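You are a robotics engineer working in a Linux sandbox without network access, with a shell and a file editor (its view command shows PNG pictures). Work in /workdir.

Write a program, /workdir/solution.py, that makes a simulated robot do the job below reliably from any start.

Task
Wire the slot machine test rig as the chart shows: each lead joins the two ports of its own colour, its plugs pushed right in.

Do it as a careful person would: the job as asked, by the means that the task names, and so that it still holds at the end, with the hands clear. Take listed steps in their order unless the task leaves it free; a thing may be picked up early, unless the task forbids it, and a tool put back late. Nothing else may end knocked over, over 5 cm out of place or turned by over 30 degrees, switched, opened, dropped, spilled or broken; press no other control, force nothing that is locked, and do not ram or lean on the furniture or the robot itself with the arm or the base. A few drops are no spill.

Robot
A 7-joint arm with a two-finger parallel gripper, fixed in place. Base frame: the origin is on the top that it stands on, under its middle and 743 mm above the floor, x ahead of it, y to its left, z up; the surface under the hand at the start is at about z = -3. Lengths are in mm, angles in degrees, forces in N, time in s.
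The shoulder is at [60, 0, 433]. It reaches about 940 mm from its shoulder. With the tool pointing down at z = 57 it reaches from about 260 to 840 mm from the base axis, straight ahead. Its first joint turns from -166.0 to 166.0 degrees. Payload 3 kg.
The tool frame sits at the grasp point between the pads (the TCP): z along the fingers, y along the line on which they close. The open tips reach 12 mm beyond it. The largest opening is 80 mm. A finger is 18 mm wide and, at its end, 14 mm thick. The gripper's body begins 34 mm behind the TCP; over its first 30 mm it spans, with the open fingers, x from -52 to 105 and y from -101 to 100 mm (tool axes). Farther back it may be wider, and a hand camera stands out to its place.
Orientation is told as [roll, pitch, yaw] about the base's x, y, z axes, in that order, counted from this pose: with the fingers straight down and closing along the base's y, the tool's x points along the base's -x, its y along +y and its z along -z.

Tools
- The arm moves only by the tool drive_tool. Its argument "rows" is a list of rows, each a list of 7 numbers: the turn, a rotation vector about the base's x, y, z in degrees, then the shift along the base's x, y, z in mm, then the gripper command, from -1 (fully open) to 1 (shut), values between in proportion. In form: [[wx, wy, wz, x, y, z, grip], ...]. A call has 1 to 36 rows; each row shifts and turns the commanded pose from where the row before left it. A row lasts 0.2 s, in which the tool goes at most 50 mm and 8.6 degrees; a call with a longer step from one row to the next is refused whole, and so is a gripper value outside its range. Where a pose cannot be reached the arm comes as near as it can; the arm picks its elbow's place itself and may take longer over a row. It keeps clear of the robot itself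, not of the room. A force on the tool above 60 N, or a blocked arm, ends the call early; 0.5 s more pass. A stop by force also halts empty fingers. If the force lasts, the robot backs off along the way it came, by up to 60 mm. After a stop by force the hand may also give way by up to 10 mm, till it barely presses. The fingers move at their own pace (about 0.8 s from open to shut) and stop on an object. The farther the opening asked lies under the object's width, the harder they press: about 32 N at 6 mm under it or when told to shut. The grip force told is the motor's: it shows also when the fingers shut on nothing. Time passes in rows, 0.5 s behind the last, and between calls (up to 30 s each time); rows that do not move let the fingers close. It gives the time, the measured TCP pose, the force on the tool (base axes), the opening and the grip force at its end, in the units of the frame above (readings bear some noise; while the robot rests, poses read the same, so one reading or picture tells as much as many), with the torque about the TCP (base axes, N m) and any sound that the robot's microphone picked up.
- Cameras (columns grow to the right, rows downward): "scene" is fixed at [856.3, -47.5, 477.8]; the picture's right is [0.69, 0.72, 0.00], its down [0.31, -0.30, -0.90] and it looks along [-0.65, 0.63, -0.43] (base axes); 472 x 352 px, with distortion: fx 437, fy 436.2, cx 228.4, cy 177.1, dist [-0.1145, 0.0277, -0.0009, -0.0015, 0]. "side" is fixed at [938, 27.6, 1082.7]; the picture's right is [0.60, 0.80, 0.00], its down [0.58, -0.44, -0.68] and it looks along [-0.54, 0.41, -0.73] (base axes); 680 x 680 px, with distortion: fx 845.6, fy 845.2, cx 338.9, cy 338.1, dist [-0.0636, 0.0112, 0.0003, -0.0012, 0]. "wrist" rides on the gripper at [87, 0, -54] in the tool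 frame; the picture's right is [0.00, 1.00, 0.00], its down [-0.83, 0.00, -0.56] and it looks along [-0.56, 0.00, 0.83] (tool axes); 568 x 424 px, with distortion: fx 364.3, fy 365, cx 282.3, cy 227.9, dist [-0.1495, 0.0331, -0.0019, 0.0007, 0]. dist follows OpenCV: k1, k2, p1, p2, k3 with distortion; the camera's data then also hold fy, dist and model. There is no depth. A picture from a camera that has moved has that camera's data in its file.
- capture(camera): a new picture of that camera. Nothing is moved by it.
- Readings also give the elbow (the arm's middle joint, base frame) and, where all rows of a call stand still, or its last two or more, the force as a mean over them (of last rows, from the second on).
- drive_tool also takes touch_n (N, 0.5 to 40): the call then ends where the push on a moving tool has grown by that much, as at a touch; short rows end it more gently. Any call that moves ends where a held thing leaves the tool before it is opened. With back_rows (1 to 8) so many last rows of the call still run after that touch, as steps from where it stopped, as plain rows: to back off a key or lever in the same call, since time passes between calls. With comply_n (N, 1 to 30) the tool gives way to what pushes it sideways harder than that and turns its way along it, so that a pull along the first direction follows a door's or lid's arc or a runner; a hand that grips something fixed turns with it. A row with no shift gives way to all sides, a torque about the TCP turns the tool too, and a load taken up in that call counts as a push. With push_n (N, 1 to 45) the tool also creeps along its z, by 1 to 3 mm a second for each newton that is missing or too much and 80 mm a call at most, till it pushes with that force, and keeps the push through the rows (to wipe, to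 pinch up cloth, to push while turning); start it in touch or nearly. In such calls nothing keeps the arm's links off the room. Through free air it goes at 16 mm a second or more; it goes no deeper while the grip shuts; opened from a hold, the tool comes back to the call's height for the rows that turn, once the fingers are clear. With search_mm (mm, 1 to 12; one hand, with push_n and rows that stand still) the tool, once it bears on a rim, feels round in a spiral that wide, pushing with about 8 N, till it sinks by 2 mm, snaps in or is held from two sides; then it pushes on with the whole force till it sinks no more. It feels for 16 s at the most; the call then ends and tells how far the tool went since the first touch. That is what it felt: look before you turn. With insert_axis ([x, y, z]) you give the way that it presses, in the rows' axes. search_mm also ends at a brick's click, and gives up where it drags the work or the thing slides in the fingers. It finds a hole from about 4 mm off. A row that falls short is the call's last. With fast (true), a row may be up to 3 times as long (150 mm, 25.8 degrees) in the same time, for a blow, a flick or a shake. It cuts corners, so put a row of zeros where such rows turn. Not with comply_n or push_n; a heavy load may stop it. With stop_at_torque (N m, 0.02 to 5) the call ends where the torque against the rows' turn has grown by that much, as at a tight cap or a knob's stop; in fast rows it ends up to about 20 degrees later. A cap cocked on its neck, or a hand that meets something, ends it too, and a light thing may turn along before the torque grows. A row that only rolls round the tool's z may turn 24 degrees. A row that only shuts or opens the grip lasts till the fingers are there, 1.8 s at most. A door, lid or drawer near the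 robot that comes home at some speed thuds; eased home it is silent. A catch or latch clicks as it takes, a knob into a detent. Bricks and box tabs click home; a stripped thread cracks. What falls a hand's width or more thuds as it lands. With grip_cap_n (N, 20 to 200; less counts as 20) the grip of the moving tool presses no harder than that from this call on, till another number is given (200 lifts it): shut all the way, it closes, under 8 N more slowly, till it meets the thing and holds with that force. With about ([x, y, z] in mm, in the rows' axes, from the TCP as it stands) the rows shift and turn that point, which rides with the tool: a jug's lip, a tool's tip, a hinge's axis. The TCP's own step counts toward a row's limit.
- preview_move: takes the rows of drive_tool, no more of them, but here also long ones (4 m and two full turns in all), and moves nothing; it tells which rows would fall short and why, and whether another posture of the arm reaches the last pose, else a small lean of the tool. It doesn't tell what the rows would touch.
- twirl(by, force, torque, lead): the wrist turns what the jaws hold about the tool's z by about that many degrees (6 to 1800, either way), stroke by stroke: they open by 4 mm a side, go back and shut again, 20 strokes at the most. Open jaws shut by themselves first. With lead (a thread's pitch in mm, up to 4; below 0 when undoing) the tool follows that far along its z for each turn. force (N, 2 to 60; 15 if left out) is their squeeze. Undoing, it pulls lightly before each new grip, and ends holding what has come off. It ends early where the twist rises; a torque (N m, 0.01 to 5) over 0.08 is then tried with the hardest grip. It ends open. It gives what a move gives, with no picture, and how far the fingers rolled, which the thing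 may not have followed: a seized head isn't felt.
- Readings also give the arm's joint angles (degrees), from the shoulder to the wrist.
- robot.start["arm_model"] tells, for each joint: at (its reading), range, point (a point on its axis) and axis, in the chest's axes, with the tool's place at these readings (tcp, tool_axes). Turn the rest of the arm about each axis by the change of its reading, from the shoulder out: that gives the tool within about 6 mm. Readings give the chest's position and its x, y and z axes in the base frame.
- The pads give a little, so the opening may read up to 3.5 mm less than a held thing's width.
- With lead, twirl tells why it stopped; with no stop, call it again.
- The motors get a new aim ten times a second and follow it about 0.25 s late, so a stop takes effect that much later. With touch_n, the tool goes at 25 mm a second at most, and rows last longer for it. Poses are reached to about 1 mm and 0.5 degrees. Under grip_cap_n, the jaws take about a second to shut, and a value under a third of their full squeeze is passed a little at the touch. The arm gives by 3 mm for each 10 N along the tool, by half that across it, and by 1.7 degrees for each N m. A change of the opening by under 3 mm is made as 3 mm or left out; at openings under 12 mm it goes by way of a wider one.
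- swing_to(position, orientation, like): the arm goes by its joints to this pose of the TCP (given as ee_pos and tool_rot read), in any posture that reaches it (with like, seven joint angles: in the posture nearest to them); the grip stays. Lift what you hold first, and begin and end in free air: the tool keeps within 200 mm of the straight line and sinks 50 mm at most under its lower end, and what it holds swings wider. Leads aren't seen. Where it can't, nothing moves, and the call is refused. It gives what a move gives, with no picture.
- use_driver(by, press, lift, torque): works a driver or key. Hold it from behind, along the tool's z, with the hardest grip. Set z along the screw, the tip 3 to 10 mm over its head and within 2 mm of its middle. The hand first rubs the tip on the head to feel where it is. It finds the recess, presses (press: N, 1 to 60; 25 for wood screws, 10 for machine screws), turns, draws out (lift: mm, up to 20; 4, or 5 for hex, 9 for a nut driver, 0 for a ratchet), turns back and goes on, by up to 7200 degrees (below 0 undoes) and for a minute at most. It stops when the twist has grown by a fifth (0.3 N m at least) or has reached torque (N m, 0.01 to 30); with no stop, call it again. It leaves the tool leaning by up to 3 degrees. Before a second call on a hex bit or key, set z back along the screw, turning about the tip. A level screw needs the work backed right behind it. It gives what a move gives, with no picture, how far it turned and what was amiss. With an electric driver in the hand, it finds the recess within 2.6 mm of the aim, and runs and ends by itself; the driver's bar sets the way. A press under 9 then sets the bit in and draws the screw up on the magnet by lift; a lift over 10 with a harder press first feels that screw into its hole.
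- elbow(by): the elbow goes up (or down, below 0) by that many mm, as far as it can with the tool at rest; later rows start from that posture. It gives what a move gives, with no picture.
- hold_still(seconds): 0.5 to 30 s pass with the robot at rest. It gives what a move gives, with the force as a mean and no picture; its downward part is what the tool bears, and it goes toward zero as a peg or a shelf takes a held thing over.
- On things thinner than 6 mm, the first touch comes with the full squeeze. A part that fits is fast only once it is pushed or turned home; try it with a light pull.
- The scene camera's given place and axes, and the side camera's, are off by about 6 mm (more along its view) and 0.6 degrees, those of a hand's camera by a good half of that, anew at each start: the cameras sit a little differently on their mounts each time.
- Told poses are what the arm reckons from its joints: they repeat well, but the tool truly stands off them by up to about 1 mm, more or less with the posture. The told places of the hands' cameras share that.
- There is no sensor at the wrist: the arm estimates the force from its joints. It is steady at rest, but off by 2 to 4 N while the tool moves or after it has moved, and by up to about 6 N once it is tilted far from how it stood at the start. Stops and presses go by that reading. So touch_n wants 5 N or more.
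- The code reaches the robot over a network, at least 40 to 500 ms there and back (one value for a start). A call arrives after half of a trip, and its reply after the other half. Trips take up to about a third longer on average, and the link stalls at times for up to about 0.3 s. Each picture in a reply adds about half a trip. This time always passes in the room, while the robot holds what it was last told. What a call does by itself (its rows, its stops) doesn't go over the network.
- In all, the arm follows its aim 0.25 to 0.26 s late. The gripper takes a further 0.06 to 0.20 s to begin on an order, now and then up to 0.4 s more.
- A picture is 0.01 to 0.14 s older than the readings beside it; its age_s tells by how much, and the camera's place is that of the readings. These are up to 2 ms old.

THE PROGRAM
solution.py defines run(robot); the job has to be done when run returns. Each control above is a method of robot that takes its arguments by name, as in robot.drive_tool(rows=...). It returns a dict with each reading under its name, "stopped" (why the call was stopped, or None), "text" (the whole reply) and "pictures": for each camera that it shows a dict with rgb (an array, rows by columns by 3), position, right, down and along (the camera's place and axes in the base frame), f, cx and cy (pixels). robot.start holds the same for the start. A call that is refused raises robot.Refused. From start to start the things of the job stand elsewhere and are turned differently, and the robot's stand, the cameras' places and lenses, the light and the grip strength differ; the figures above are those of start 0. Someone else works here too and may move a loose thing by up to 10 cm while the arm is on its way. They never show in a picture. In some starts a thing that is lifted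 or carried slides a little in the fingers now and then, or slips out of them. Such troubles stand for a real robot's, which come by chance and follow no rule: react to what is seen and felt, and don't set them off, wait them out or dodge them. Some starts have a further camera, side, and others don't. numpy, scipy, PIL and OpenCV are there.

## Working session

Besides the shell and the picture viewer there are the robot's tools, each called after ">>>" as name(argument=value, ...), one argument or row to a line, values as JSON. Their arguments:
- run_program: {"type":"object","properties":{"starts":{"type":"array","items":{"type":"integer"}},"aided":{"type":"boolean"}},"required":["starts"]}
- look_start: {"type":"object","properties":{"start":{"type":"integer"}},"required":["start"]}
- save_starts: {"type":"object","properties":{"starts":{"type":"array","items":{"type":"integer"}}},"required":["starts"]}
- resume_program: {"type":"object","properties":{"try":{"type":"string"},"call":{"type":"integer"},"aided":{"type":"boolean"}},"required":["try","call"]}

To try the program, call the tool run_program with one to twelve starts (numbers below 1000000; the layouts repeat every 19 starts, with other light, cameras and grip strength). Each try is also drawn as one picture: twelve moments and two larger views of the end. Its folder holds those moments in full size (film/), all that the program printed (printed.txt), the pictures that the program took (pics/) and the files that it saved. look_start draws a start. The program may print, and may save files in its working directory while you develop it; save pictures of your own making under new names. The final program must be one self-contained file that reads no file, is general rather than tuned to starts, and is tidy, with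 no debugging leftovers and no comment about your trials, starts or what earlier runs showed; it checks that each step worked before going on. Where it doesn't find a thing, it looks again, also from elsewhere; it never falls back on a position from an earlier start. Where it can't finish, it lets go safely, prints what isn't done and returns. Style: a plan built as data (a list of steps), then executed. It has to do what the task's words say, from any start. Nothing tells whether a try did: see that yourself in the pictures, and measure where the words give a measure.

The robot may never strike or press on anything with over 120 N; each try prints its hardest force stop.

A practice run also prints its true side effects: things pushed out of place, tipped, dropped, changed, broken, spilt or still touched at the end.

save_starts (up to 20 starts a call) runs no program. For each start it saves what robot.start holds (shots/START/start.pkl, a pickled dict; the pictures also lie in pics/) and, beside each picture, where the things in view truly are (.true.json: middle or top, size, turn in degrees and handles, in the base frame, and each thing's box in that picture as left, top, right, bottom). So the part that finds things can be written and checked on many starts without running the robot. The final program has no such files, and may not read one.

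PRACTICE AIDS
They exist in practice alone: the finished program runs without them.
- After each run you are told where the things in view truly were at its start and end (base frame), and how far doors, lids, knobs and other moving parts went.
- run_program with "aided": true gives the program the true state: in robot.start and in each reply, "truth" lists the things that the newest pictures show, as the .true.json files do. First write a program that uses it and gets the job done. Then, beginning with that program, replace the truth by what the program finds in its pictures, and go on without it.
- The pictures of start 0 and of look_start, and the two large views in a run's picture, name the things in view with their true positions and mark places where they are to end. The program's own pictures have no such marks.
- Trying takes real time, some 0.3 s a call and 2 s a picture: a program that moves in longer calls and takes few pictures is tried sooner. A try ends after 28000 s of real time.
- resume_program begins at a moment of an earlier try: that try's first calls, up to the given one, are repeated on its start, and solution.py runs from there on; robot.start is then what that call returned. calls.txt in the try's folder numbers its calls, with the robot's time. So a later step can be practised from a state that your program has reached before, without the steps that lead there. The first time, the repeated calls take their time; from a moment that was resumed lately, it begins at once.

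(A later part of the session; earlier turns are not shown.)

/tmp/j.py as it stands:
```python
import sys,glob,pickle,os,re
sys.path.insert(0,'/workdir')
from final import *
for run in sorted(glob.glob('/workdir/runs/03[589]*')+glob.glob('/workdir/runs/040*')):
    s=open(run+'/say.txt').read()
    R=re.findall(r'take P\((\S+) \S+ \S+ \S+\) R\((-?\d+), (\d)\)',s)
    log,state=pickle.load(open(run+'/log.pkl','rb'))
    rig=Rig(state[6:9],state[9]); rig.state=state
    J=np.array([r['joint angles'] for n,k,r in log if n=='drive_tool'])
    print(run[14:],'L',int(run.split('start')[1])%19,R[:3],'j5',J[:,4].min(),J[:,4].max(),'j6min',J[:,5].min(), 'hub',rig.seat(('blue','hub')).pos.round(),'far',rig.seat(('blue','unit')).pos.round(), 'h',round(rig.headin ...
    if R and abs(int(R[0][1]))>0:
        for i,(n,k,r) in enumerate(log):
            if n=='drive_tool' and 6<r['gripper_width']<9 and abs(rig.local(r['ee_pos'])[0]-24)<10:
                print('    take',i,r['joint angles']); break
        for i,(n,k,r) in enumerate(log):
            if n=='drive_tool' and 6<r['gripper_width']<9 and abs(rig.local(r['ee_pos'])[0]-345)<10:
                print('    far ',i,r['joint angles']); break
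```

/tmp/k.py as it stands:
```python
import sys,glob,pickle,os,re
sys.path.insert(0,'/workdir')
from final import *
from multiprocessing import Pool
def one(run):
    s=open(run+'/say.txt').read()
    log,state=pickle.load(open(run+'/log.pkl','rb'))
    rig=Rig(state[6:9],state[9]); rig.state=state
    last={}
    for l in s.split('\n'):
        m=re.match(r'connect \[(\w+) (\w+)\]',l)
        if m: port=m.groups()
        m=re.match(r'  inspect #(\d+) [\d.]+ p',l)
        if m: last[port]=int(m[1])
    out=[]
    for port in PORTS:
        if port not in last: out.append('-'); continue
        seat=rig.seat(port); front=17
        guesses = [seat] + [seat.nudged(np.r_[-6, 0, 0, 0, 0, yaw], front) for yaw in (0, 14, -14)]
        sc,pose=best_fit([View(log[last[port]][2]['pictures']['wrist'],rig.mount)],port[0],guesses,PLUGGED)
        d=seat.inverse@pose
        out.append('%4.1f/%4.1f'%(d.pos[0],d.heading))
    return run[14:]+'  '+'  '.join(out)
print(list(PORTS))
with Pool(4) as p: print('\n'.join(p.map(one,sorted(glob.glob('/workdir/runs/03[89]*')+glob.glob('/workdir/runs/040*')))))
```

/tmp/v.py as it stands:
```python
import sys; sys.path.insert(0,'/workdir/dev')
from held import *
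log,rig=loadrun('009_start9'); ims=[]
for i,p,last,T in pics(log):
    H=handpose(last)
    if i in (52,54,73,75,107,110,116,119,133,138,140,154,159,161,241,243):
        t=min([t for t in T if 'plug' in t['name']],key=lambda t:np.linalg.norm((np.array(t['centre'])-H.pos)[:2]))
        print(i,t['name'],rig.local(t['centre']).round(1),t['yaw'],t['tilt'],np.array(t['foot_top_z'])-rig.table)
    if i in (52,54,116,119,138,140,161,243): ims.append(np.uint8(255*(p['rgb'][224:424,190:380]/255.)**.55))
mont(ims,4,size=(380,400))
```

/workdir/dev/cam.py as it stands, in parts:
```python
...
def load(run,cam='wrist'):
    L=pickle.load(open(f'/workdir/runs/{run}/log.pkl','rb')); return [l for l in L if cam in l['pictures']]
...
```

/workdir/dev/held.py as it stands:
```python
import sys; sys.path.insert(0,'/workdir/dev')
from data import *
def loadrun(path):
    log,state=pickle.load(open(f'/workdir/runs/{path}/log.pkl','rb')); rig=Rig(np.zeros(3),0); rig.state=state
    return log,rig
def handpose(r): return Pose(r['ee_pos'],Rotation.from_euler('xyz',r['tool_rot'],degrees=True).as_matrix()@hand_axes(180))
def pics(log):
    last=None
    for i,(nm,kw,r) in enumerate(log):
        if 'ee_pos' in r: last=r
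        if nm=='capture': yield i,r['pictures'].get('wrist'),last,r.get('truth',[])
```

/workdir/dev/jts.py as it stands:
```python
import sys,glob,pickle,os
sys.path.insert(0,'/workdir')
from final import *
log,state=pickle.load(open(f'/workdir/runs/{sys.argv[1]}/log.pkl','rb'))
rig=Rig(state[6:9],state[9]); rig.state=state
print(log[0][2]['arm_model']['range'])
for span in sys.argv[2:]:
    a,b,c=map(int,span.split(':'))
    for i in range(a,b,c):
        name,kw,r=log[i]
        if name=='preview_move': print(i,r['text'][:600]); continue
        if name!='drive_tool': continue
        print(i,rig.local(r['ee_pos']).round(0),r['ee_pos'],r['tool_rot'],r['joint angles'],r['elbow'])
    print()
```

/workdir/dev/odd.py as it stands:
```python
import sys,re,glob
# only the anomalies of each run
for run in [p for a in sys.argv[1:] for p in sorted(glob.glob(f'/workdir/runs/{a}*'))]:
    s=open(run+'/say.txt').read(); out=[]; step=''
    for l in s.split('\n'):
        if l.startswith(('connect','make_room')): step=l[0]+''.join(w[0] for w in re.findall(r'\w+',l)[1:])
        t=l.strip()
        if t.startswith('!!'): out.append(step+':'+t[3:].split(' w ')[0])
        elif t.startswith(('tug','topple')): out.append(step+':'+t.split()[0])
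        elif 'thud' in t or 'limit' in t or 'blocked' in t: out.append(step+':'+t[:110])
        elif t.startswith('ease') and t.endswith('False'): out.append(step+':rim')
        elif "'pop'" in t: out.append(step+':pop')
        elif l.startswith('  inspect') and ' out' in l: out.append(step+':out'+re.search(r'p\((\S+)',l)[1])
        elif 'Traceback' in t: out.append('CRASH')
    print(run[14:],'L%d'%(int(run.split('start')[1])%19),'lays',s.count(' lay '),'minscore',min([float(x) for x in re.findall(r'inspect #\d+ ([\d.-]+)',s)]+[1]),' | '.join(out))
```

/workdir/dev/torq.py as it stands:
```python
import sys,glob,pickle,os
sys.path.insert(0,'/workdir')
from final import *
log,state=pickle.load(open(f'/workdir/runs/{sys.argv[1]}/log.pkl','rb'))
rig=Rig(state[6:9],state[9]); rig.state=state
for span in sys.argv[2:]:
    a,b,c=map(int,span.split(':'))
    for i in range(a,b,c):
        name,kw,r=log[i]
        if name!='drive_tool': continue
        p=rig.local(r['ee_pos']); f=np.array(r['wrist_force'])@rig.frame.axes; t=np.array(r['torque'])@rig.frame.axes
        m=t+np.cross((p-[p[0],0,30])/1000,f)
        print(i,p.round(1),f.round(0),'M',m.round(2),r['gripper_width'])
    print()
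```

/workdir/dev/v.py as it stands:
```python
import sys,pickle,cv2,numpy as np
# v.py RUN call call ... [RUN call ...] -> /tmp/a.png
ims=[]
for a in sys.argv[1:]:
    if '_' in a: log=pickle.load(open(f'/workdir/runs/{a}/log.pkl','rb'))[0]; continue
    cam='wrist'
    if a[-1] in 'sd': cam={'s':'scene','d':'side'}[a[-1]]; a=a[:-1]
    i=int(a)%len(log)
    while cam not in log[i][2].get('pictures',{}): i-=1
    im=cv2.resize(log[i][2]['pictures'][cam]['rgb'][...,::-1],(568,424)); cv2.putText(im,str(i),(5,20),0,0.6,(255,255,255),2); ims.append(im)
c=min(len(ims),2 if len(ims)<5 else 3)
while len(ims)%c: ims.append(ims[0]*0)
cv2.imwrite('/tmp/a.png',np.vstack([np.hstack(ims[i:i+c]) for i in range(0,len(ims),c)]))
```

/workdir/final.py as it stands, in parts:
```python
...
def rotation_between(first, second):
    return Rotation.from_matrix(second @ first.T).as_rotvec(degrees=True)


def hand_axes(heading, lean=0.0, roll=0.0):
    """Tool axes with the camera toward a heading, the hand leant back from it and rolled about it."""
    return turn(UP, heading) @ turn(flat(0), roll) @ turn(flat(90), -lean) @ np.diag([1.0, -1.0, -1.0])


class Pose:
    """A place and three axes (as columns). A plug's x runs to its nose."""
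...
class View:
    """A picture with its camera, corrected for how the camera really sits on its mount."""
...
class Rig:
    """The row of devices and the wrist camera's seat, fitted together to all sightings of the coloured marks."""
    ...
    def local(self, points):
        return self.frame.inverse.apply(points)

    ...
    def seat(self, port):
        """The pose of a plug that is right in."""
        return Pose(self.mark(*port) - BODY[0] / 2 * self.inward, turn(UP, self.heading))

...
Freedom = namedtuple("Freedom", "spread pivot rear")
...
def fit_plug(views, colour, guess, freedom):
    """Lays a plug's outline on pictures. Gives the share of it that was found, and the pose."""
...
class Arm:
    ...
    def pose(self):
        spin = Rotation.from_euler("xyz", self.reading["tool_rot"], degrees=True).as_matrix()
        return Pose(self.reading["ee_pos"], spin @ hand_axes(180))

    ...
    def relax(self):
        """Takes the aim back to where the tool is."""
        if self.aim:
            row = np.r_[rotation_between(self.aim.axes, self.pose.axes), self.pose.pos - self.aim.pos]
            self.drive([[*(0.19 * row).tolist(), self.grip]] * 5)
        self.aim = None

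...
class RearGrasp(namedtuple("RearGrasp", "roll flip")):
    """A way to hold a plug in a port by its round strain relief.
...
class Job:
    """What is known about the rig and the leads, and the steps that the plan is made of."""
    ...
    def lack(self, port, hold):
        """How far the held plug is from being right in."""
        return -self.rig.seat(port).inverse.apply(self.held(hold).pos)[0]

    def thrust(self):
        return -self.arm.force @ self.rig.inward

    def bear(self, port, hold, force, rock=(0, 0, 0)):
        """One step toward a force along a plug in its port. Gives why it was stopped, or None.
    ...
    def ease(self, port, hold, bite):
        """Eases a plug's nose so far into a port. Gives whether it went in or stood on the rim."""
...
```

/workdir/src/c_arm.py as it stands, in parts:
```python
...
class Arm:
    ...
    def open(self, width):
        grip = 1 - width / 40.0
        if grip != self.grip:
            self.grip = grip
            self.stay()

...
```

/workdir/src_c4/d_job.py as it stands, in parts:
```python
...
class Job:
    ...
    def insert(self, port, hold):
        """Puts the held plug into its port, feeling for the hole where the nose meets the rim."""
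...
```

```bash
cd /workdir && python3 dev/odd.py 043 | cut -c1-900; sed -i "s#glob.glob('/workdir/runs/03\[589\]\*')+glob.glob('/workdir/runs/040\*')#glob.glob('/workdir/runs/'+sys.argv[1]+'*')#" /tmp/j.py; python3 /tmp/j.py 043 | cut -c1-150; sed -i "s#glob.glob('/workdir/runs/03\[89\]\*')+glob.glob('/workdir/runs/040\*')#glob.glob('/workdir/runs/'+sys.argv[1]+'*')#" /tmp/k.py; python3 /tmp/k.py 043; cp /tmp/j.py dev/wrist.py; cp /tmp/k.py dev/seats.py
```

```text
043_start11402 L2 lays 2 minscore 0.66 
043_start11413 L13 lays 2 minscore 0.62 
043_start13313 L13 lays 2 minscore 0.62 
043_start9501 L1 lays 6 minscore 0.62 cbu:pull #143 the plug did not come out | cbu:rim | cbu:rim | cbu:out-6.2 | cgu:out-4.7
043_start9502 L2 lays 1 minscore 0.52 cbu:out-3.3
043_start9505 L5 lays 2 minscore 0.11 cbu:regrip #102 the plug fell out
043_start9513 L13 lays 2 minscore 0.56 
043_start9517 L17 lays 3 minscore 0.58 
043_start11402 L 2 [('27.5', '-26', '0')] j5 4.2 118.0 j6min 11.2 hub [ 538. -219.   27.] far [ 860. -221.   27.] h 90
    take 188 [-13.8, 47.8, -9.1, 114.9, 117.7, 16.2, -53.1]
    far  194 [-6.9, 86.6, -25.6, 43.1, 52.8, 33.8, 47.2]
043_start11413 L 13 [('24.6', '-28', '0')] j5 -8.6 67.5 j6min -30.0 hub [291. 462.  25.] far [343. 779.  25.] h 171
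    take 156 [31.5, 56.1, 26.2, 132.2, 11.0, -30.0, 38.4]
    far  162 [68.2, 81.6, -0.8, 50.3, 18.0, 21.7, 62.7]
043_start13313 L 13 [('24.3', '-28', '0'), ('345.3', '-28', '0')] j5 -9.5 64.2 j6min -28.9 hub [291. 462.  26.] far [343. 779.  26.] h 171
    take 155 [29.4, 56.8, 27.5, 132.0, 10.3, -28.9, 38.8]
    far  161 [67.3, 79.7, 0.4, 53.7, 18.4, 20.3, 60.9]
043_start9501 L 1 [('24.0', '-14', '0'), ('28.2', '-14', '0'), ('341.0', '-12', '0')] j5 -4.2 88.1 j6min -11.4 hub [ 539. -113.   25.] far [854. -52. 
    take 141 [-30.4, 47.1, 16.8, 131.2, 31.2, -11.2, 27.6]
    far  211 [-1.1, 78.5, -10.7, 51.2, 22.2, 38.6, 61.7]
043_start9502 L 2 [('27.8', '-26', '0'), ('343.6', '-26', '0')] j5 -20.5 65.9 j6min -20.5 hub [ 538. -221.   27.] far [ 859. -223.   27.] h 89
    take 189 [-62.0, 56.5, 32.5, 127.2, 21.4, -17.2, 12.5]
    far  195 [-16.5, 82.7, -4.3, 46.6, 24.5, 27.7, 54.8]
043_start9505 L 5 [('27.5', '-18', '0')] j5 -9.1 48.3 j6min -12.9 hub [ 521. -206.   24.] far [ 842. -196.   24.] h 92
    take 198 [-49.3, 49.6, 19.5, 129.7, 8.9, -10.6, 32.2]
    far  204 [-17.0, 78.3, -0.6, 52.2, 11.7, 32.8, 61.8]
043_start9513 L 13 [('24.1', '-28', '0')] j5 1.1 72.9 j6min -31.7 hub [290. 462.  26.] far [343. 778.  26.] h 171
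    take 154 [26.0, 59.2, 33.6, 131.2, 22.3, -31.7, 26.1]
    far  160 [70.8, 80.1, -5.1, 53.1, 27.1, 20.8, 57.2]
043_start9517 L 17 [('24.7', '-18', '0')] j5 -4.4 58.2 j6min -14.9 hub [ 502. -251.   22.] far [ 823. -255.   22.] h 89
    take 119 [-51.5, 50.0, 19.3, 129.9, 19.9, -14.9, 27.4]
    far  125 [-19.7, 78.2, -3.5, 52.7, 16.8, 33.2, 57.9]
[('yellow', 'hub'), ('red', 'hub'), ('blue', 'hub'), ('green', 'hub'), ('red', 'unit'), ('yellow', 'unit'), ('green', 'unit'), ('blue', 'unit')]
043_start11402  -0.2/-0.6  -0.4/-0.0   0.4/-0.1  -0.1/ 0.6   0.3/ 0.1   1.1/-0.1   0.4/-0.2   1.3/-2.1
043_start11413   0.7/-0.3   0.4/-0.4   0.6/ 0.2   0.4/-0.0   0.1/ 0.0   1.1/ 0.1   1.8/-0.8   1.1/-1.0
043_start13313  -0.2/-0.7  -0.1/-0.3   0.4/-0.0  -0.1/ 0.1   0.4/ 1.0   1.4/ 0.2   1.2/-0.0  -0.9/-2.1
043_start9501   0.4/-0.9   0.3/-0.0   0.2/ 1.9  -0.1/ 0.4   0.3/ 0.6   1.7/-0.3   1.7/-0.7   1.1/-0.4
043_start9502   0.2/-0.5   0.6/-0.2   0.7/ 0.1   0.4/ 0.5   0.2/-0.0   1.8/-0.3   2.7/-0.3   1.7/-2.2
043_start9505   0.6/-0.4   0.2/ 0.1   0.4/-0.0  -0.1/ 0.3   0.8/ 0.1   1.0/ 0.3   1.0/-0.3   1.4/-0.5
043_start9513   0.0/-0.2   0.2/ 0.0   0.9/-0.1   0.6/-0.3   0.5/ 0.1   2.2/ 0.0   2.9/-0.5   1.6/-2.2
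043_start9517   0.1/-0.4   0.3/-0.3   0.3/ 1.5  -0.3/ 0.2   0.7/ 0.5   1.8/ 0.3   2.1/ 0.2   0.8/-2.1
```

```bash
cd /workdir && python3 dev/jts.py 043_start11402 90:196:1 | grep -v "would fall" | tail -22 | cut -c1-150;  python3 dev/jts.py 043_start9502 90:196:1 | grep -v "would fall" | tail -20 | head -9| cut -c1-150; python3 dev/brief.py 043_start9501 | head -8 | cut -c1-1100; python3 dev/brief.py 043_start9502 | head -4 | cut -c1-1100; python3 dev/brief.py 043_start9505 | head -4 | cut -c1-900
```

```text
90 [ 24. -26.  50.] [537.6, -228.1, 47.1] [-0.2, 22.0, -90.5] [-4.0, 49.4, -24.8, 112.2, 57.5, 48.1, 18.6] [346.1, -54.8, 582.1]
91 [ 24. -26.  49.] [537.7, -228.1, 46.8] [-0.2, 22.1, -90.5] [-4.0, 49.5, -24.7, 112.1, 57.5, 48.1, 18.6] [346.0, -55.0, 581.1]
92 [ 23. -25.  79.] [537.1, -227.5, 76.6] [-0.2, 22.0, -90.5] [-2.7, 45.2, -26.4, 114.7, 55.2, 49.4, 20.3] [334.1, -50.1, 603.1]
93 every row is in reach
94 [ 25. -57. 140.] [538.7, -259.7, 136.9] [-0.2, 29.8, -90.4] [-8.0, 41.2, -28.7, 110.2, 49.6, 63.5, 21.7] [315.1, -76.1, 623.0]
96 every row is in reach
97 [-43. -59. 117.] [470.9, -261.1, 114.1] [42.3, 23.1, -71.0] [-23.7, 34.7, -20.1, 129.3, 85.1, 58.1, -35.1] [272.1, -124.0, 649.1]
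99 [ 24. -43.  99.] [538.1, -245.0, 96.6] [-14.0, 0.2, -90.6] [15.2, 49.2, -39.7, 114.8, 37.0, 45.1, 42.3] [344.9, 21.9, 591.1]
182 every row is in reach
183 [ 24. -43.  99.] [538.1, -245.0, 96.5] [-14.0, 0.2, -90.6] [15.2, 49.2, -39.7, 114.8, 37.0, 45.1, 42.3] [345.1, 22.9, 591.1]
184 [ 30. -49. 102.] [544.2, -251.2, 99.6] [25.7, -4.0, -81.7] [-15.6, 37.3, -6.8, 121.8, 105.8, 13.3, -42.7] [305.1, -78.1, 634.9]
185 [ 31. -51.  37.] [544.9, -253.6, 34.0] [25.6, -3.9, -81.7] [-14.5, 47.9, -8.6, 114.6, 115.3, 16.2, -51.2] [336.8, -85.1, 584.1]
186 [ 30. -51.  38.] [543.4, -252.8, 35.0] [25.6, -3.9, -81.7] [-14.5, 47.7, -8.7, 114.9, 115.7, 16.3, -51.5] [336.0, -84.1, 585.0]
187 [ 30. -48.  37.] [543.8, -250.5, 34.8] [25.6, -4.0, -81.7] [-14.2, 47.6, -8.7, 115.0, 116.2, 16.2, -51.8] [336.9, -83.0, 585.9]
188 [ 30. -48.  37.] [543.7, -250.6, 34.4] [25.7, -4.5, -81.8] [-13.8, 47.8, -9.1, 114.9, 117.7, 16.2, -53.1] [337.0, -80.8, 585.0]
189 [ 30. -48.  37.] [543.7, -250.6, 34.4] [25.7, -4.5, -81.8] [-13.8, 47.8, -9.1, 114.9, 117.7, 16.2, -53.1] [337.0, -80.8, 585.0]
190 [ 31. -60.  38.] [545.0, -262.3, 34.9] [25.7, -4.3, -81.4] [-15.0, 48.1, -9.1, 114.1, 114.2, 16.6, -51.0] [336.2, -88.1, 582.9]
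191 [ 23. -57.  34.] [536.4, -259.3, 31.7] [26.4, -0.1, -90.5] [-16.5, 47.8, -7.9, 114.9, 118.0, 16.4, -45.7] [334.0, -92.8, 585.1]
192 [ 23. -81.  61.] [536.5, -283.4, 58.3] [26.4, -0.1, -90.5] [-18.8, 44.4, -7.8, 116.4, 109.4, 16.2, -39.4] [321.0, -101.0, 601.0]
193 [199. -69.  60.] [712.7, -272.7, 57.8] [26.1, 0.0, -90.6] [-9.1, 59.8, -11.7, 90.0, 74.3, 16.0, 7.7] [366.9, -65.8, 521.9]
194 [341. -59.  61.] [854.8, -263.7, 57.9] [25.8, 0.0, -90.6] [-6.9, 86.6, -25.6, 43.1, 52.8, 33.8, 47.2] [373.0, -74.0, 377.9]

93 [ 24. -25.  80.] [537.3, -229.0, 77.4] [0.1, 21.9, -90.5] [-33.9, 40.4, 4.7, 117.6, 27.6, 36.4, 36.1] [286.1, -142.9, 620.0]
94 every row is in reach
95 [ 24. -58. 139.] [537.0, -261.8, 136.5] [0.1, 30.2, -90.3] [-39.4, 36.6, 4.6, 112.4, 27.7, 52.7, 33.9] [260.8, -156.0, 638.0]
97 every row is in reach
98 [-43. -58. 117.] [470.1, -261.4, 114.3] [42.0, 23.4, -71.0] [-68.2, 35.4, 24.4, 130.7, 65.9, 36.8, -28.7] [182.1, -214.0, 646.8]
100 [ 25. -42.  99.] [538.3, -245.9, 96.0] [-14.3, -0.2, -90.4] [-5.5, 40.6, -19.5, 116.4, 11.6, 38.6, 58.5] [321.0, -53.0, 621.9]
183 every row is in reach
184 [ 25. -42.  99.] [538.4, -245.7, 96.0] [-14.1, -0.1, -90.4] [-5.6, 40.6, -19.4, 116.5, 11.7, 38.4, 58.3] [321.0, -53.1, 623.1]
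185 [ 31. -49. 100.] [544.3, -252.3, 96.6] [26.0, -1.7, -80.8] [-63.1, 45.0, 34.8, 133.0, 24.8, -12.4, 14.4] [225.0, -221.1, 609.2]
== 043_start9501
  room1
[blue unit] | to(193 -65 h0) | pick (343 -48 h-10) G(14,-15,0,-4,0,0) | lay | pick (192 -58 h30) G(22,0,0,-4,0,0) | hold #101 [0 -0.4 0] w 18.0 s0.86 | ease 15:5.4 | inspect #121 0.92 p(-4.3 -0.0 0.1) [-0 1 0] out | take P(24 -21 h0) R(-14,0) | #143 t190 [23.3 -47.9 33.8] F [-1 -1 -2] w 7.8 {'touch_n': 20} TOUCH | !! pull #143 the plug did not come out w 7.8 s0.92
[blue unit] | inspect #153 0.81 p(-4.6 -2.2 -0.5) [0 -1 5] out | take P(26 -21 h5) G(22,0,0,-4,0,0) | out 18.3 18.3 | hold #164 [0 -0.7 -1.3] w 18.3 s0.88 | ease 17:6.7 | inspect #185 0.89 p(-5.9 -4.5 0.6) [-0 1 10] out | take P(28 -23 h10) R(-14,0) | out 7.8 7.8 | hold #212 [0 -0.1 0.6] w 7.8 s0.79 [0 1.5 -0.7] w0 7.8 | ease 4:8.1 11:7.4 19:6.7 32:6.7 42:6.7 X | hold #231 [0.3 -1.4 3.6] w 7.5 s0.88 [0 8.3 -0.1] w0 7.8 | #234 t312 [343.4 -54.3 25.1] F [-0 -8 -4] w 6.7 {'push_n': 10,'search_mm': 3} {'out of reach,approached as far as the arm can': 'row 2 (row 2: the arm | ease 11:7.4 18:7.1 24:7.2 36:7.0 40:6.7 X | hold #246 [0.1 0.3 0.5] w 6.4 s1.00 [0 5.8 0.7] w0 7.8 | #249 t344 [343.4 -57.1 35.9] F [-2 -9 -1] w 5.8 {'push_n': 10,'search_mm': 5} {'the tool went since the first touch': [0.6,-1.9,5.3]} | ease 19:6.3 | push 7:6.3 X | inspect #266 0.86 p(-6.2 3.1 1.4) [-0 6 -9] out | take P(341 -23 h-9) R(-12,0) | push snap@38 | inspect #301 0.64 p(1.1 -0.9 -0.0)
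  yh:21N yu:24N
[green unit] | to(205 -95 h0) | pick (206 -154 h-26) G(22,0,0,-4,4.5,0) ref x-2.8 s0.93 | lay | pick (206 -93 h1) G(22,0,0,-4,0,0) | hold #419 [0 -0.3 0] w 19.1 s0.68 | ease 6:10.3 | push 7:10.3 21:7.7 38:6.3 48:4.3 48:2.7 46:1.0 X | inspect #455 1.00 p(-4.7 0.3 0.6) [0 3 -0] out | take P(205 -21 h-0) R(0,0) | push snap@24 | inspect #477 0.96 p(0.2 -0.1 0.0)
  rh:27N bh*:21N gh**:46N ru:31N 0.4 1.9 1.8
[red unit]
== 043_start9502
[blue unit] | to(118 -80 h0) | pick (313 -46 h-8) G(6,-15,0,-4,0,0) ref x-0.5 s0.00 | lay | pick (122 -82 h34) G(22,0,0,-4,0,0) | hold #80 [0 -0.9 0] w 18.3 s0.80 | ease 10:5.9 | inspect #99 0.93 p(-5.3 -4.5 0.6) [-0 2 10] out | take P(27 -22 h10) R(-26,0) | out 7.8 7.8 | hold #196 [0 0.1 0.5] w 6.9 s0.99 [-0 1.2 0.3] w0 7.8 | #198 t214 [342.1 -58.6 33.5] F [-4 3 2] w 6.9 {} {'out of reach,approached as far as the arm can': 'row 1 (row 1: joint 2 at its end (1 is at the shou | ease 11:5.9 | push 8:5.7 13:5.7 15:4.8 21:4.5 26:4.4 27:4.5 X | inspect #223 0.83 p(-3.3 1.2 0.0) [0 2 -4] out | take P(343 -19 h-4) R(-26,0) | push snap@18 | inspect #326 0.52 p(2.2 0.1 0.1)
  yh:13N gh:22N yu:22N gu:18N bh:18N rh:20N ru:22N 1.7 2.7 1.8
[red unit]
== 043_start9505
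[blue unit] | to(144 -80 h0) | pick (324 -119 h-31) G(0,-18,0,-4,0,0) | lay | pick (144 -83 h18) G(22,0,0,-4,0,0) | hold #80 [0 0.7 0] w 18.3 s0.98 | ease 11:6.3 | inspect #102 0.11 p(-4.1 -5.2 -0.0) [0 0 16] None | !! regrip #102 the plug fell out w 44.3 s0.11
[blue unit] | inspect #111 0.12 p(-4.5 -6.2 0.0) [0 0 16] None | to(129 -80 h0) | pick (39 -40 h44) G(30,0,0,-9,4.5,0) | lay | pick (130 -80 h12) G(22,0,0,-4,0,0) | hold #155 [0 0.9 -0] w 18.3 s0.98 | ease 11:5.5 | inspect #174 0.98 p(-5.6 -3.9 -0.8) [-0 1 9] out | take P(27 -22 h9) R(-18,0) | out 7.8 7.8 | hold #207 [0 0.3 -1.9] w 7.8 s0.66 [0 1 0.6] w0 7.8 | ease 12:5.4 | push snap@17 | inspect #230 0.90 p(1.3 0.5 0.1)
  yh:23N gh:27N yu:17N hold[0 0.7 1.4]s0.85 gu:36N bh:21N rh:17N ru:28N 1.4 1.0 1.0
```

```bash
cd /workdir && python3 dev/torq.py 043_start9501 211:262:1 283:298:1; python3 dev/v.py 043_start9501 182 185 212 231 246 263
```

```text
211 [345.5 -58.2  61.8] [-1. -1. -1.] M [ 0.2 -0.1  0.1] 7.8
213 [344.2 -57.   32.4] [-0. -1. -1.] M [ 0.06 -0.05  0.1 ] 7.8
214 [344.1 -54.6  32.3] [ 1. -0. -3.] M [0.14 0.04 0.22] 7.8
215 [343.8 -52.   33.8] [-1. -3.  0.] M [-0.22 -0.25  0.08] 7.8
216 [344.1 -51.4  33.8] [-2. -4.  1.] M [-0.24 -0.23  0.09] 7.8
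217 [343.7 -50.9  33.6] [ 1. -6. -2.] M [0.01 0.05 0.16] 7.8
218 [343.8 -50.9  33.5] [ 0. -7. -1.] M [-0.01  0.04  0.16] 7.8
219 [343.5 -50.7  33.9] [  2. -11.  -1.] M [-0.09  0.07  0.22] 7.8
220 [343.5 -50.6  33.9] [  2. -13.  -2.] M [-0.06  0.07  0.24] 7.8
221 [343.9 -50.   33.4] [  0. -16.  -0.] M [-0.03  0.05  0.16] 7.8
222 [343.8 -50.   33.5] [  3. -19.  -1.] M [-0.02  0.13  0.25] 7.8
223 [343.8 -50.   33.7] [  4. -24.  -3.] M [0.18 0.09 0.22] 7.8
224 [343.8 -50.   33.8] [  2. -29.  -3.] M [0.2  0.1  0.16] 7.8
225 [343.7 -50.   33.8] [  3. -32.  -3.] M [0.1  0.16 0.31] 7.8
226 [343.5 -49.9  33.9] [  4. -38.  -2.] M [0.06 0.15 0.28] 7.8
227 [343.5 -49.9  33.9] [  0. -42.  -1.] M [0.06 0.15 0.13] 7.8
228 [343.3 -50.1  34. ] [-0. -8. -1.] M [ 0.23 -0.07  0.16] 7.8
229 [343.9 -50.1  33.3] [-2.  4. -0.] M [ 0.27 -0.08  0.13] 7.8
230 [342.8 -61.4  61.4] [-0. -1. -1.] M [ 0.11  0.02 -0.06] 7.5
232 [342.7 -57.6  25.6] [-0. -0. -0.] M [0.07 0.18 0.05] 7.5
233 [342.8 -55.1  27. ] [-0. -0. -1.] M [0.12 0.12 0.14] 7.5
234 [343.4 -54.3  25.1] [-0. -8. -4.] M [ 0.14  0.02 -0.1 ] 6.7
235 [343.3 -54.3  24.9] [  2. -11.  -3.] M [ 0.05  0.22 -0.06] 6.7
236 [343.3 -54.3  25. ] [  2. -15.  -2.] M [ 0.02  0.17 -0.02] 6.7
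237 [343.2 -54.1  25. ] [  2. -18.  -3.] M [0.19 0.27 0.1 ] 6.7
238 [342.8 -54.1  25.4] [  6. -23.  -5.] M [0.18 0.26 0.15] 6.7
239 [342.8 -54.1  25. ] [  3. -24.  -3.] M [-0.01  0.34  0.1 ] 6.7
240 [343. -54.  25.] [  2. -29.  -3.] M [0.04 0.26 0.09] 6.7
241 [343.2 -54.   25. ] [  4. -36.  -5.] M [0.1  0.34 0.27] 6.7
242 [343.3 -53.7  24.7] [  6. -40.  -8.] M [0.09 0.25 0.31] 6.7
243 [343.3 -53.7  24.8] [  1. -11.  -4.] M [-0.14  0.18  0.01] 6.7
244 [344.5 -54.7  24.7] [ 1.  3. -1.] M [0.19 0.21 0.05] 6.7
245 [344.1 -62.2  61.5] [ 0.  1. -2.] M [ 0.19 -0.07 -0.11] 6.4
247 [343.9 -62.8  30.6] [-1. -0. -2.] M [ 0.29 -0.04 -0.07] 6.4
248 [344.8 -58.6  30.5] [-1. -0. -0.] M [ 0.08 -0.02 -0.18] 6.4
249 [343.4 -57.1  35.9] [-2. -9. -1.] M [0.12 0.02 0.02] 5.8
250 [343.4 -56.9  36.2] [  0. -12.  -2.] M [0.3  0.09 0.09] 5.8
251 [343. -57.  36.] [ -0. -15.  -1.] M [ 0.1   0.02 -0.09] 5.8
252 [343.  -57.   36.1] [ -1. -16.  -1.] M [ 0.1   0.01 -0.11] 5.8
253 [342.8 -56.8  37. ] [  0. -19.  -3.] M [ 0.25  0.11 -0.07] 5.8
254 [342.7 -56.8  37.2] [  0. -10.  -4.] M [ 0.27  0.05 -0.04] 5.8
255 [343.3 -56.8  37.2] [-1. -7. -4.] M [ 0.04  0.04 -0.16] 5.8
256 [343.3 -56.8  37.3] [-1. -7. -3.] M [ 0.01  0.02 -0.15] 5.8
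257 [343.2 -56.9  37.3] [-0.  2. -2.] M [-0.03 -0.02 -0.1 ] 26.7
258 [344.8 -51.3  46.8] [-0.  0. -2.] M [ 0.14  0.22 -0.02] 26.7
259 [344.5 -52.4  46.9] [ 0. -0. -2.] M [0.17 0.21 0.01] 43.8
260 [344.6 -52.4  86.5] [ 1.  0. -2.] M [ 0.08  0.25 -0.05] 43.8

283 [335.7 -48.4  38.8] [-2. -4. -1.] M [ 0.14  0.15 -0.16] 7.8
284 [335.7 -48.4  38.8] [-2. -4. -1.] M [ 0.12  0.13 -0.17] 7.8
285 [339.4 -49.4  35.3] [ 1. -8.  0.] M [0.16 0.36 0.16] 7.8
286 [342.2 -49.7  34.7] [ -2. -11.  -1.] M [-0.03  0.19 -0.22] 7.8
287 [342.4 -49.6  35.2] [  1. -18.  -2.] M [ 0.09  0.34 -0.17] 7.8
288 [342.6 -49.6  34.9] [  1. -25.  -2.] M [ 0.18  0.21 -0.16] 7.8
289 [342.6 -49.6  34.9] [  0. -26.  -1.] M [ 0.21  0.29 -0.24] 7.8
290 [342.5 -49.4  35.1] [  3. -30.  -1.] M [ 0.22  0.4  -0.11] 7.8
291 [342.3 -49.4  35. ] [  2. -33.  -2.] M [ 0.05  0.28 -0.19] 7.8
292 [342.2 -49.4  34.9] [  0. -38.  -1.] M [ 0.09  0.3  -0.21] 7.8
293 [343.  -43.5  34.2] [ -0. -32.  -1.] M [ 0.28  0.22 -0.08] 7.8
294 [343.1 -43.5  34.2] [ 0. -7.  0.] M [ 0.07  0.29 -0.07] 7.8
295 [343.2 -43.6  34.2] [ 1. -0. -1.] M [ 0.11  0.23 -0.07] 26.7
296 [344.3 -40.1  43.7] [ 1. -0. -2.] M [0.18 0.4  0.02] 26.7
297 [344.1 -40.5  43.4] [ 0.  1. -0.] M [0.01 0.4  0.03] 43.8
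```

View /tmp/a.png

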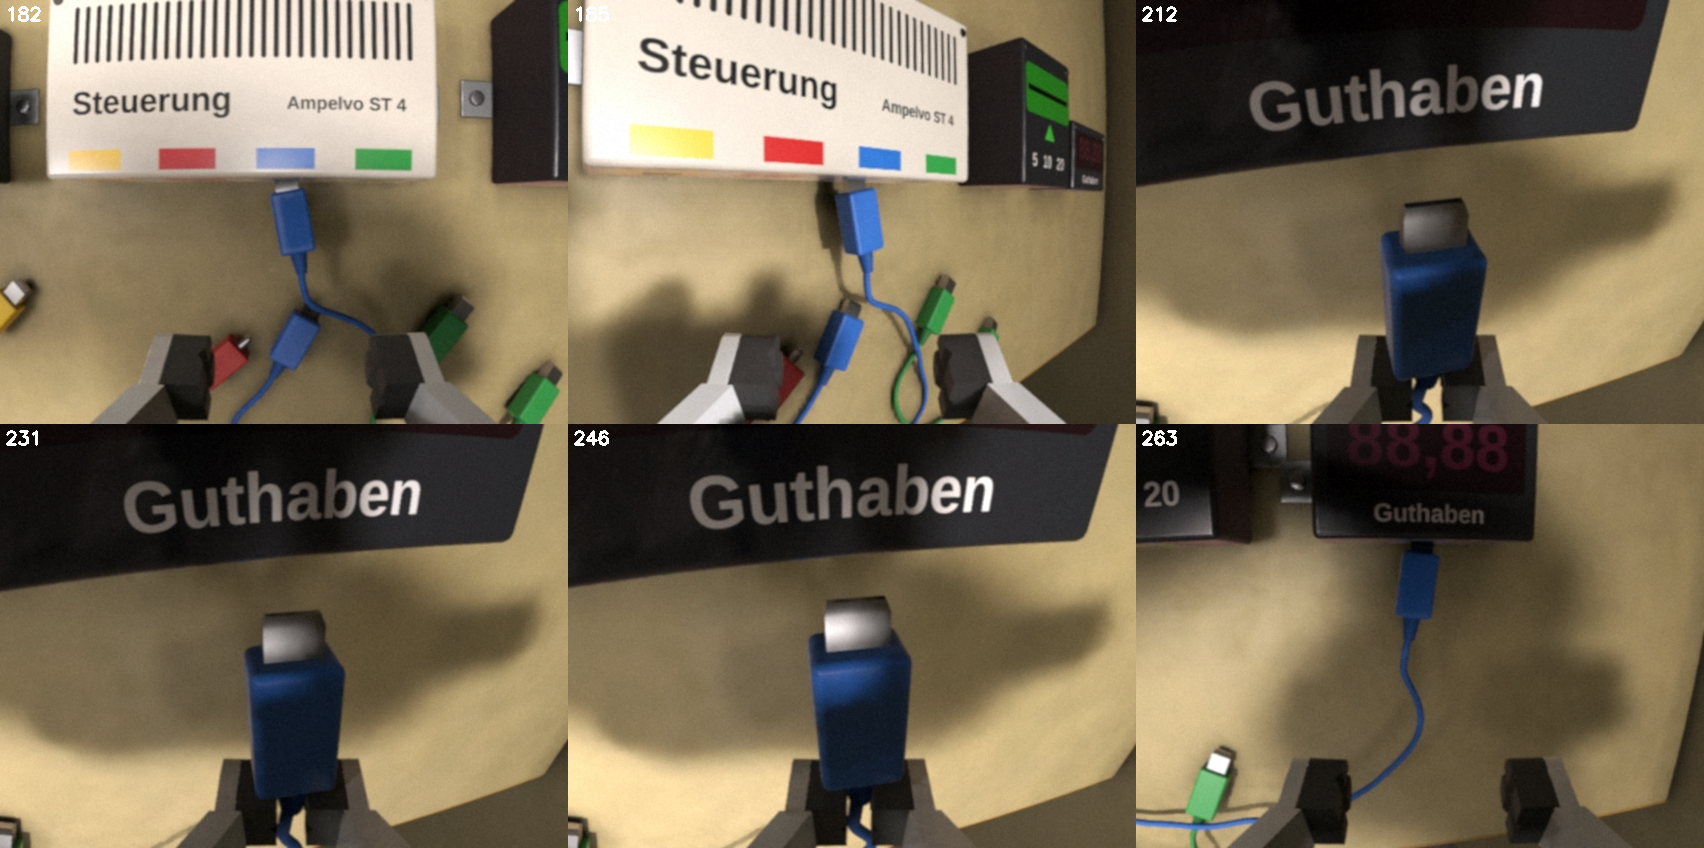

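```bash
cd /workdir && for r in runs/02[5-9]* runs/03* runs/04[03]*; do [ -f $r/say.txt ] && awk -v r=$r '/^connect/{p=$2 $3} /ease.*False/{print substr(r,6),p,$0; f=1; next} f&&/ease|push /{print "       ",substr($0,1,200); if($0~/push /)f=0}' $r/say.txt; done | cut -c1-260 | tail -50
```

```text
030_start12 [blueunit]       ease 2:12.2 4:12.3 5:12.2 8:12.2 12:12.2 12:12.2 17:12.0 19:11.9 21:11.8 = False
              ease 9:9.2 11:9.2 15:9.1 17:8.9 20:7.8 12:1.8 = True
            ease 2:9.8 = True
          push 0:7.2 5:5.3 7:1.6snap 14:0.7 19:0.4 18:-4.2 = None
034_start2015 [greenunit]     ease 5:10.9 7:10.7 9:10.7 11:10.7 14:10.7 16:10.7 17:10.7 22:10.7 25:10.7 29:10.7 34:10.7 38:10.6 = False
034_start2015 [greenunit]     ease 4:10.5 5:10.5 7:10.6 8:10.6 11:10.5 14:10.6 18:10.6 19:10.6 23:10.5 28:10.5 32:10.5 37:10.5 42:10.5 = False
            ease = True
          push 6:5.0 10:5.0 17:4.4 21:3.2 22:2.1 27:1.0snap = None
035_start5701 [blueunit]       ease 7:10.0 11:10.1 13:10.0 17:10.0 20:10.0 24:10.0 = False
              ease = True
              ease 4:7.9 5:7.4 6:6.4 = True
            ease 2:6.1 = True
          push 6:5.9 12:5.9 19:5.6 22:5.6 26:5.6 30:5.5 32:5.6 26:0.1snap = None
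035_start5706 [bluehub]     ease 8:9.3 12:9.3 16:9.3 18:9.3 22:9.3 = False
            ease 10:7.1 14:7.0 16:6.1 = True
          push 10:6.1 15:6.0 18:6.0 23:4.6 27:4.6 29:4.5 28:0.9snap = None
035_start5706 [blueunit]     ease 7:9.5 10:9.5 14:9.4 18:9.5 21:9.5 = False
            ease 7:8.2 8:7.9 9:7.7 13:7.0 16:6.8 19:6.8 20:5.7 = True
          push 7:5.6 15:5.7 18:5.6 22:4.9 25:5.0 22:0.3snap = None
035_start5709 [blueunit]       ease 7:9.4 10:9.4 14:9.5 15:9.5 20:9.4 23:9.4 = False
              ease = True
              ease 3:6.7 = True
            ease 5:6.7 7:6.4 10:6.2 = True
          push 6:5.7 10:4.0 15:3.7 18:1.0snap 24:0.9 = None
038_start5717 [bluehub]     ease 3:10.9 4:10.9 9:10.9 11:10.9 15:10.9 16:10.9 19:10.8 24:10.9 = False
            ease 1:9.2 3:8.4 4:7.3 6:7.2 7:6.7 9:6.0 = True
          push 6:6.1 11:4.5 12:1.5snap 18:0.5 27:0.5 = None
040_start7609 [redhub]     ease 6:9.4 9:9.4 11:9.4 16:9.5 20:9.5 24:9.5 28:9.4 32:9.5 36:9.5 = False
            ease = True
          push 7:5.0 12:4.3 12:0.3snap 20:0.3 25:0.4 = None
043_start9501 [blueunit]     ease 4:8.1 6:7.6 7:7.6 11:7.4 13:7.3 16:6.7 19:6.7 24:6.7 29:6.7 32:6.7 38:6.7 42:6.7 = False
043_start9501 [blueunit]     ease 11:7.4 15:7.4 18:7.1 23:7.2 24:7.2 29:7.1 36:7.0 40:6.7 = False
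            ease 12:6.4 15:6.4 16:6.4 19:6.3 = True
          push 7:6.3 = None
```

```bash
cd /workdir && python3 - <<'E'
import glob,re
import numpy as np
nose={'yellow':12,'red':9,'blue':8,'green':12}
rows={}
for r in sorted(glob.glob('runs/03[589]*')+glob.glob('runs/04[03]*')):
    for l in open(r+'/say.txt'):
        m=re.match(r'connect \[(\w+) (\w+)',l)
        if m: p=m.groups()
        t=l.strip()
        if t.startswith('ease') and t.endswith('True'):
            v=re.findall(r'(-?\d+):(-?[\d.]+)',t)
            rows.setdefault(p,[]).append(int(v[-1][0]))
for p,v in rows.items(): print(p,sorted(v))
E
```

```text
Traceback (most recent call last):
  File "<stdin>", line 12, in <module>
IndexError: list index out of range
```

```bash
cd /workdir && cat > dev/mkres.py <<'E'
import pickle,sys
log,state=pickle.load(open(f'/workdir/runs/{sys.argv[1]}/log.pkl','rb'))
src=open('/workdir/final.py').read()
src+='''

def run(robot):
    job=Job(robot); arm=job.arm
    state=np.array(%r)
    job.rig=rig=Rig(state[6:9],state[9]); rig.state=state
    J=lambda s: print(s, rig.local(arm.pose.pos).round(1), np.round(arm.force@rig.frame.axes), arm.width, arm.reading["stopped"], arm.reading.get("heard"))
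''' % (state.tolist(),) + ''.join('    '+l for l in sys.stdin)
open('/workdir/solution.py','w').write(src)
E
python3 dev/mkres.py 043_start9501 <<'E'
arm.grip=1.0; port=("blue","unit"); job.grasp=RearGrasp(-14,0); job.width=arm.width
hold=(rig.seat(port)+-6.7*rig.inward).inverse@arm.pose
out=[]
for f,rock in [(20,(0,0,0))]*2+[(28,r) for r in [(4,0,0),(0,0,0),(-4,0,0),(0,0,0),(0,-3,0),(0,0,0),(0,3,0),(0,0,0),(0,0,3),(0,0,0),(0,0,-3),(0,0,0)]]+[(f,(0,0,0)) for f in (32,36,40,44,48,50)]:
    job.bear(port,hold,f,rock); out.append("%s %.0f:%.1f %s"%(rock,job.thrust(),job.lack(port,hold),arm.sounds))
    if arm.sounds: break
print(*out,sep=" | "); arm.relax()
E
```

```text
(no output)
```

>>> resume_program(
  try="043_start9501",
  call=221,
)

```text
start 9501: the program ran to its end; ended at 287 s after 5 calls; force stops 0; side effects: rig blue lead b is still touched; picture: runs/044_start9501/film.png
truly, at the start (base frame, mm): red lead middle [331.0, -329.0, -3.0]; red plug middle [518.0, -218.0, 2.0], turned -37.0 degrees; red plug middle [199.0, -280.0, 2.0], turned -27.0 degrees; yellow lead middle [280.0, -279.0, -2.0]; yellow plug middle [360.0, -219.0, 2.0], turned -36.0 degrees; yellow plug middle [245.0, -206.0, 2.0], turned -14.0 degrees; green lead middle [721.0, -236.0, 4.0]; green plug middle [670.0, -168.0, 2.0], turned 3.0 degrees; green plug middle [759.0, -173.0, 6.0], turned -2.0 degrees; blue lead middle [729.0, -207.0, -2.0]; blue plug middle [550.0, -135.0, 2.0], turned 35.0 degrees; blue plug middle [858.0, -85.0, 2.0], turned 1.0 degrees
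truly, at the end (base frame, mm): red lead middle [331.0, -329.0, -3.0]; red plug middle [518.0, -218.0, 2.0], turned -37.0 degrees; red plug middle [199.0, -280.0, 2.0], turned -27.0 degrees; yellow lead middle [280.0, -279.0, -2.0]; yellow plug middle [360.0, -219.0, 2.0], turned -36.0 degrees; yellow plug middle [245.0, -206.0, 2.0], turned -14.0 degrees; green lead middle [690.0, -258.0, 4.0]; green plug middle [657.0, -173.0, 2.0], turned -10.0 degrees; green plug middle [744.0, -213.0, 5.0], turned -15.0 degrees; blue lead middle [750.0, -204.0, 9.0]; blue plug middle [560.0, -182.0, 2.0], turned 46.0 degrees; blue plug middle [855.0, -55.0, 25.0], turned 10.0 degrees
(0, 0, 0) 20:6.7  | (0, 0, 0) 19:6.7  | (4, 0, 0) 20:3.9  | (0, 0, 0) 21:1.7 snap
```

```bash
cd /workdir && grep -h "#198" runs/043_start9502/say.txt | cut -c1-300; cat > /tmp/r.py <<'E'
import sys,glob,pickle,os,re
sys.path.insert(0,'/workdir')
from final import *
for run in sorted(glob.glob('/workdir/runs/03[89]*')+glob.glob('/workdir/runs/04[03]*')):
    s=open(run+'/say.txt').read()
    m=re.search(r'hold #(\d+)[^\n]* w0 [^\n]*\n(?:.*#.*\n)*\s*(ease.*)\n\s*(.*)',s)
    if not m: continue
    roll=int(re.findall(r'R\((-?\d+), 0\)',s[:m.start()])[-1])
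    log,state=pickle.load(open(run+'/log.pkl','rb'))
    rig=Rig(state[6:9],state[9]); rig.state=state
    i=int(m[1]); r=log[i-1][2]
    hand=Pose(r['ee_pos'],Rotation.from_euler('xyz',r['tool_rot'],degrees=True).as_matrix()@hand_axes(180))
    exp=hand@RearGrasp(roll,0).hold.inverse
    v=View(log[i][2]['pictures']['wrist'],rig.mount)
    o=[]
    for sp in (1,6):
        sc,p=fit_plug([v],'blue',exp,Freedom((0.3,1,0.6,sp,4,4),-19,-18)); d=exp.inverse@p
        o.append('%.2f %s'%(sc,rotation_between(np.eye(3),d.axes).round(1)))
    print(run[14:],roll,*o,m[2][-16:],m[3][-30:])
E
python3 /tmp/r.py
```

```text
    #198 t214 [342.1 -58.6  33.5] F [-4.  3.  2.] w 6.9 {}  {'out of reach, approached as far as the arm can': 'row 1 (row 1: joint 2 at its end (1 is at the shoulder); short by 4.0 mm and 0.0 degrees)'}
038_start5701 -14 0.63 [-2.4  0.2  0.8] 0.70 [-4.1 -0.1  1.1] 6.4 7:6.2 = True :5.3 15:0.3snap 23:-0.4 = None
038_start5712 -14 0.52 [-2.1  0.9  0.7] 0.98 [0.2 1.  0.5] 6.7 2:5.7 = True ap 14:0.7 19:0.8 27:0.7 = None
038_start5713 -28 1.00 [ 0.1  0.6 -1.1] 1.00 [ 0.3  0.6 -1.1] .9 22:5.5 = True 0:4.8 34:4.8 28:0.3snap = None
038_start5717 -18 0.80 [-0.6 -1.7  0.2] 0.80 [-1.  -1.8  0.3] 6.4 8:6.1 = True :1.8 19:-0.0snap 24:0.0 = None
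038_start5718 -16 0.47 [-2.3  1.   0.9] 0.54 [-5.4  0.9  1.1] .9 18:6.2 = True 1:4.8 19:1.6 26:0.1snap = None
039_start7603 -8 0.99 [-1.4 -0.8  1.3] 0.99 [-2.2 -1.   1.3] .7 10:5.3 = True :4.3 15:0.0snap 25:-0.0 = None
039_start7605 -18 0.81 [-0.5  0.2 -0.6] 0.84 [-0.8  0.1 -0.6] .2 10:6.1 = True 2:4.5 18:0.5snap 25:0.4 = None
039_start7608 -4 1.00 [-0.1  2.7 -0.5] 1.00 [-0.1  2.7 -0.5] 7.1 6:6.2 = True 1:1.4snap 20:0.6 25:0.7 = None
039_start7610 -6 1.00 [ 0.1  2.5 -0.1] 1.00 [ 0.2  2.6 -0.1] .9 10:6.1 = True 6:3.6 18:0.2snap 23:0.1 = None
039_start7614 -14 0.52 [-2.5  0.4  1. ] 0.82 [-7.6 -0.3  1.6] .4 12:5.2 = True 1:0.6snap 18:0.4 25:0.5 = None
039_start7616 -10 0.99 [-2.5  2.2  0. ] 0.99 [-4.   1.9 -0.2] 6.6 3:5.8 = True 3:0.7snap 20:0.6 26:0.6 = None
040_start7600 -16 0.93 [-2.1  2.2  6.6] 1.00 [-5.   1.5  6.9] :-1.0snap = True 14:-1.0 18:-1.0 25:-1.0 = None
040_start7601 -14 1.00 [-2.7  0.4  1.1] 1.00 [-4.5  0.2  1.1] .1 27:5.6 = True 2:4.9 37:4.8 38:1.1snap = None
040_start7602 -26 0.98 [-0.9  0.1 -0.1] 0.98 [-1.4  0.1 -0. ] 6.3 4:5.1 = True 2:0.4snap 19:0.3 26:0.1 = None
040_start7604 -16 0.96 [-3.1  2.1  0.8] 1.00 [-4.5  2.   0.9] 6.5 8:5.6 = True 1:0.4snap 20:0.4 25:0.4 = None
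040_start7609 -14 0.96 [-3.3  0.5  1.1] 0.86 [-4.9  0.3  1. ] 7.1 7:5.3 = True 7:3.9 15:0.6snap 23:0.7 = None
040_start7612 -16 0.85 [-0.3  0.8 -0.4] 0.84 [-0.7  0.6 -0.3] .9 14:5.3 = True :4.7 28:2.6 33:-0.6snap = None
040_start7613 -28 0.98 [-0.1 -0.  -0.1] 0.98 [-0.2 -0.  -0.1] .8 -0:4.7 = True push 1:4.9 = None
040_start7617 -18 0.47 [-2.6 -0.7  1.7] 0.68 [-2.2 -0.8  0.6] .5 10:5.5 = True 4:2.8 16:0.5snap 24:0.5 = None
040_start7618 -16 0.85 [-0.2  0.1 -0.4] 0.85 [-0.4  0.1 -0.4] 6.9 8:6.0 = True :2.6 16:0.0snap 25:-0.2 = None
043_start11402 -26 0.81 [ 0.3  0.2 -0.4] 0.81 [ 0.7  0.3 -0.5] .6 10:5.6 = True 5:2.8 18:0.4snap 24:0.3 = None
043_start11413 -28 0.97 [-0.2  2.  -1.8] 0.97 [-0.3  2.  -1.8] .3 17:4.8 = True 9:2.4 23:2.4 24:1.1snap = None
043_start13313 -28 1.00 [ 0.2 -0.2 -0. ] 1.00 [ 0.3 -0.2 -0. ] 6.6 4:5.6 = True ap 11:0.5 18:0.5 23:0.5 = None
043_start9501 -14 0.79 [-1.7  1.5 -0.7] 0.80 [-2.4  1.5 -0.8] 7 42:6.7 = False s0.88 [ 0.   8.3 -0.1] w0 7.8 
043_start9502 -26 0.84 [ 2.   3.8 -1.5] 0.79 [ 5.9  4.6 -1.9] .8 11:5.9 = True .8 21:4.5 26:4.4 27:4.5 = None
043_start9505 -18 0.66 [-1.   1.   0.6] 0.97 [0.9 1.3 0.2] .7 12:5.4 = True 7:4.7 16:0.3snap 23:0.3 = None
043_start9513 -28 1.00 [-0.2  0.2 -0.5] 1.00 [-0.4  0.1 -0.5] 7.0 9:6.1 = True 6:4.6 14:0.2snap 21:0.2 = None
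043_start9517 -18 0.94 [ 0.2 -2.9  1.1] 0.93 [ 0.3 -2.9  1. ] ase 3:5.9 = True ap 10:0.2 19:0.2 24:0.3 = None
```

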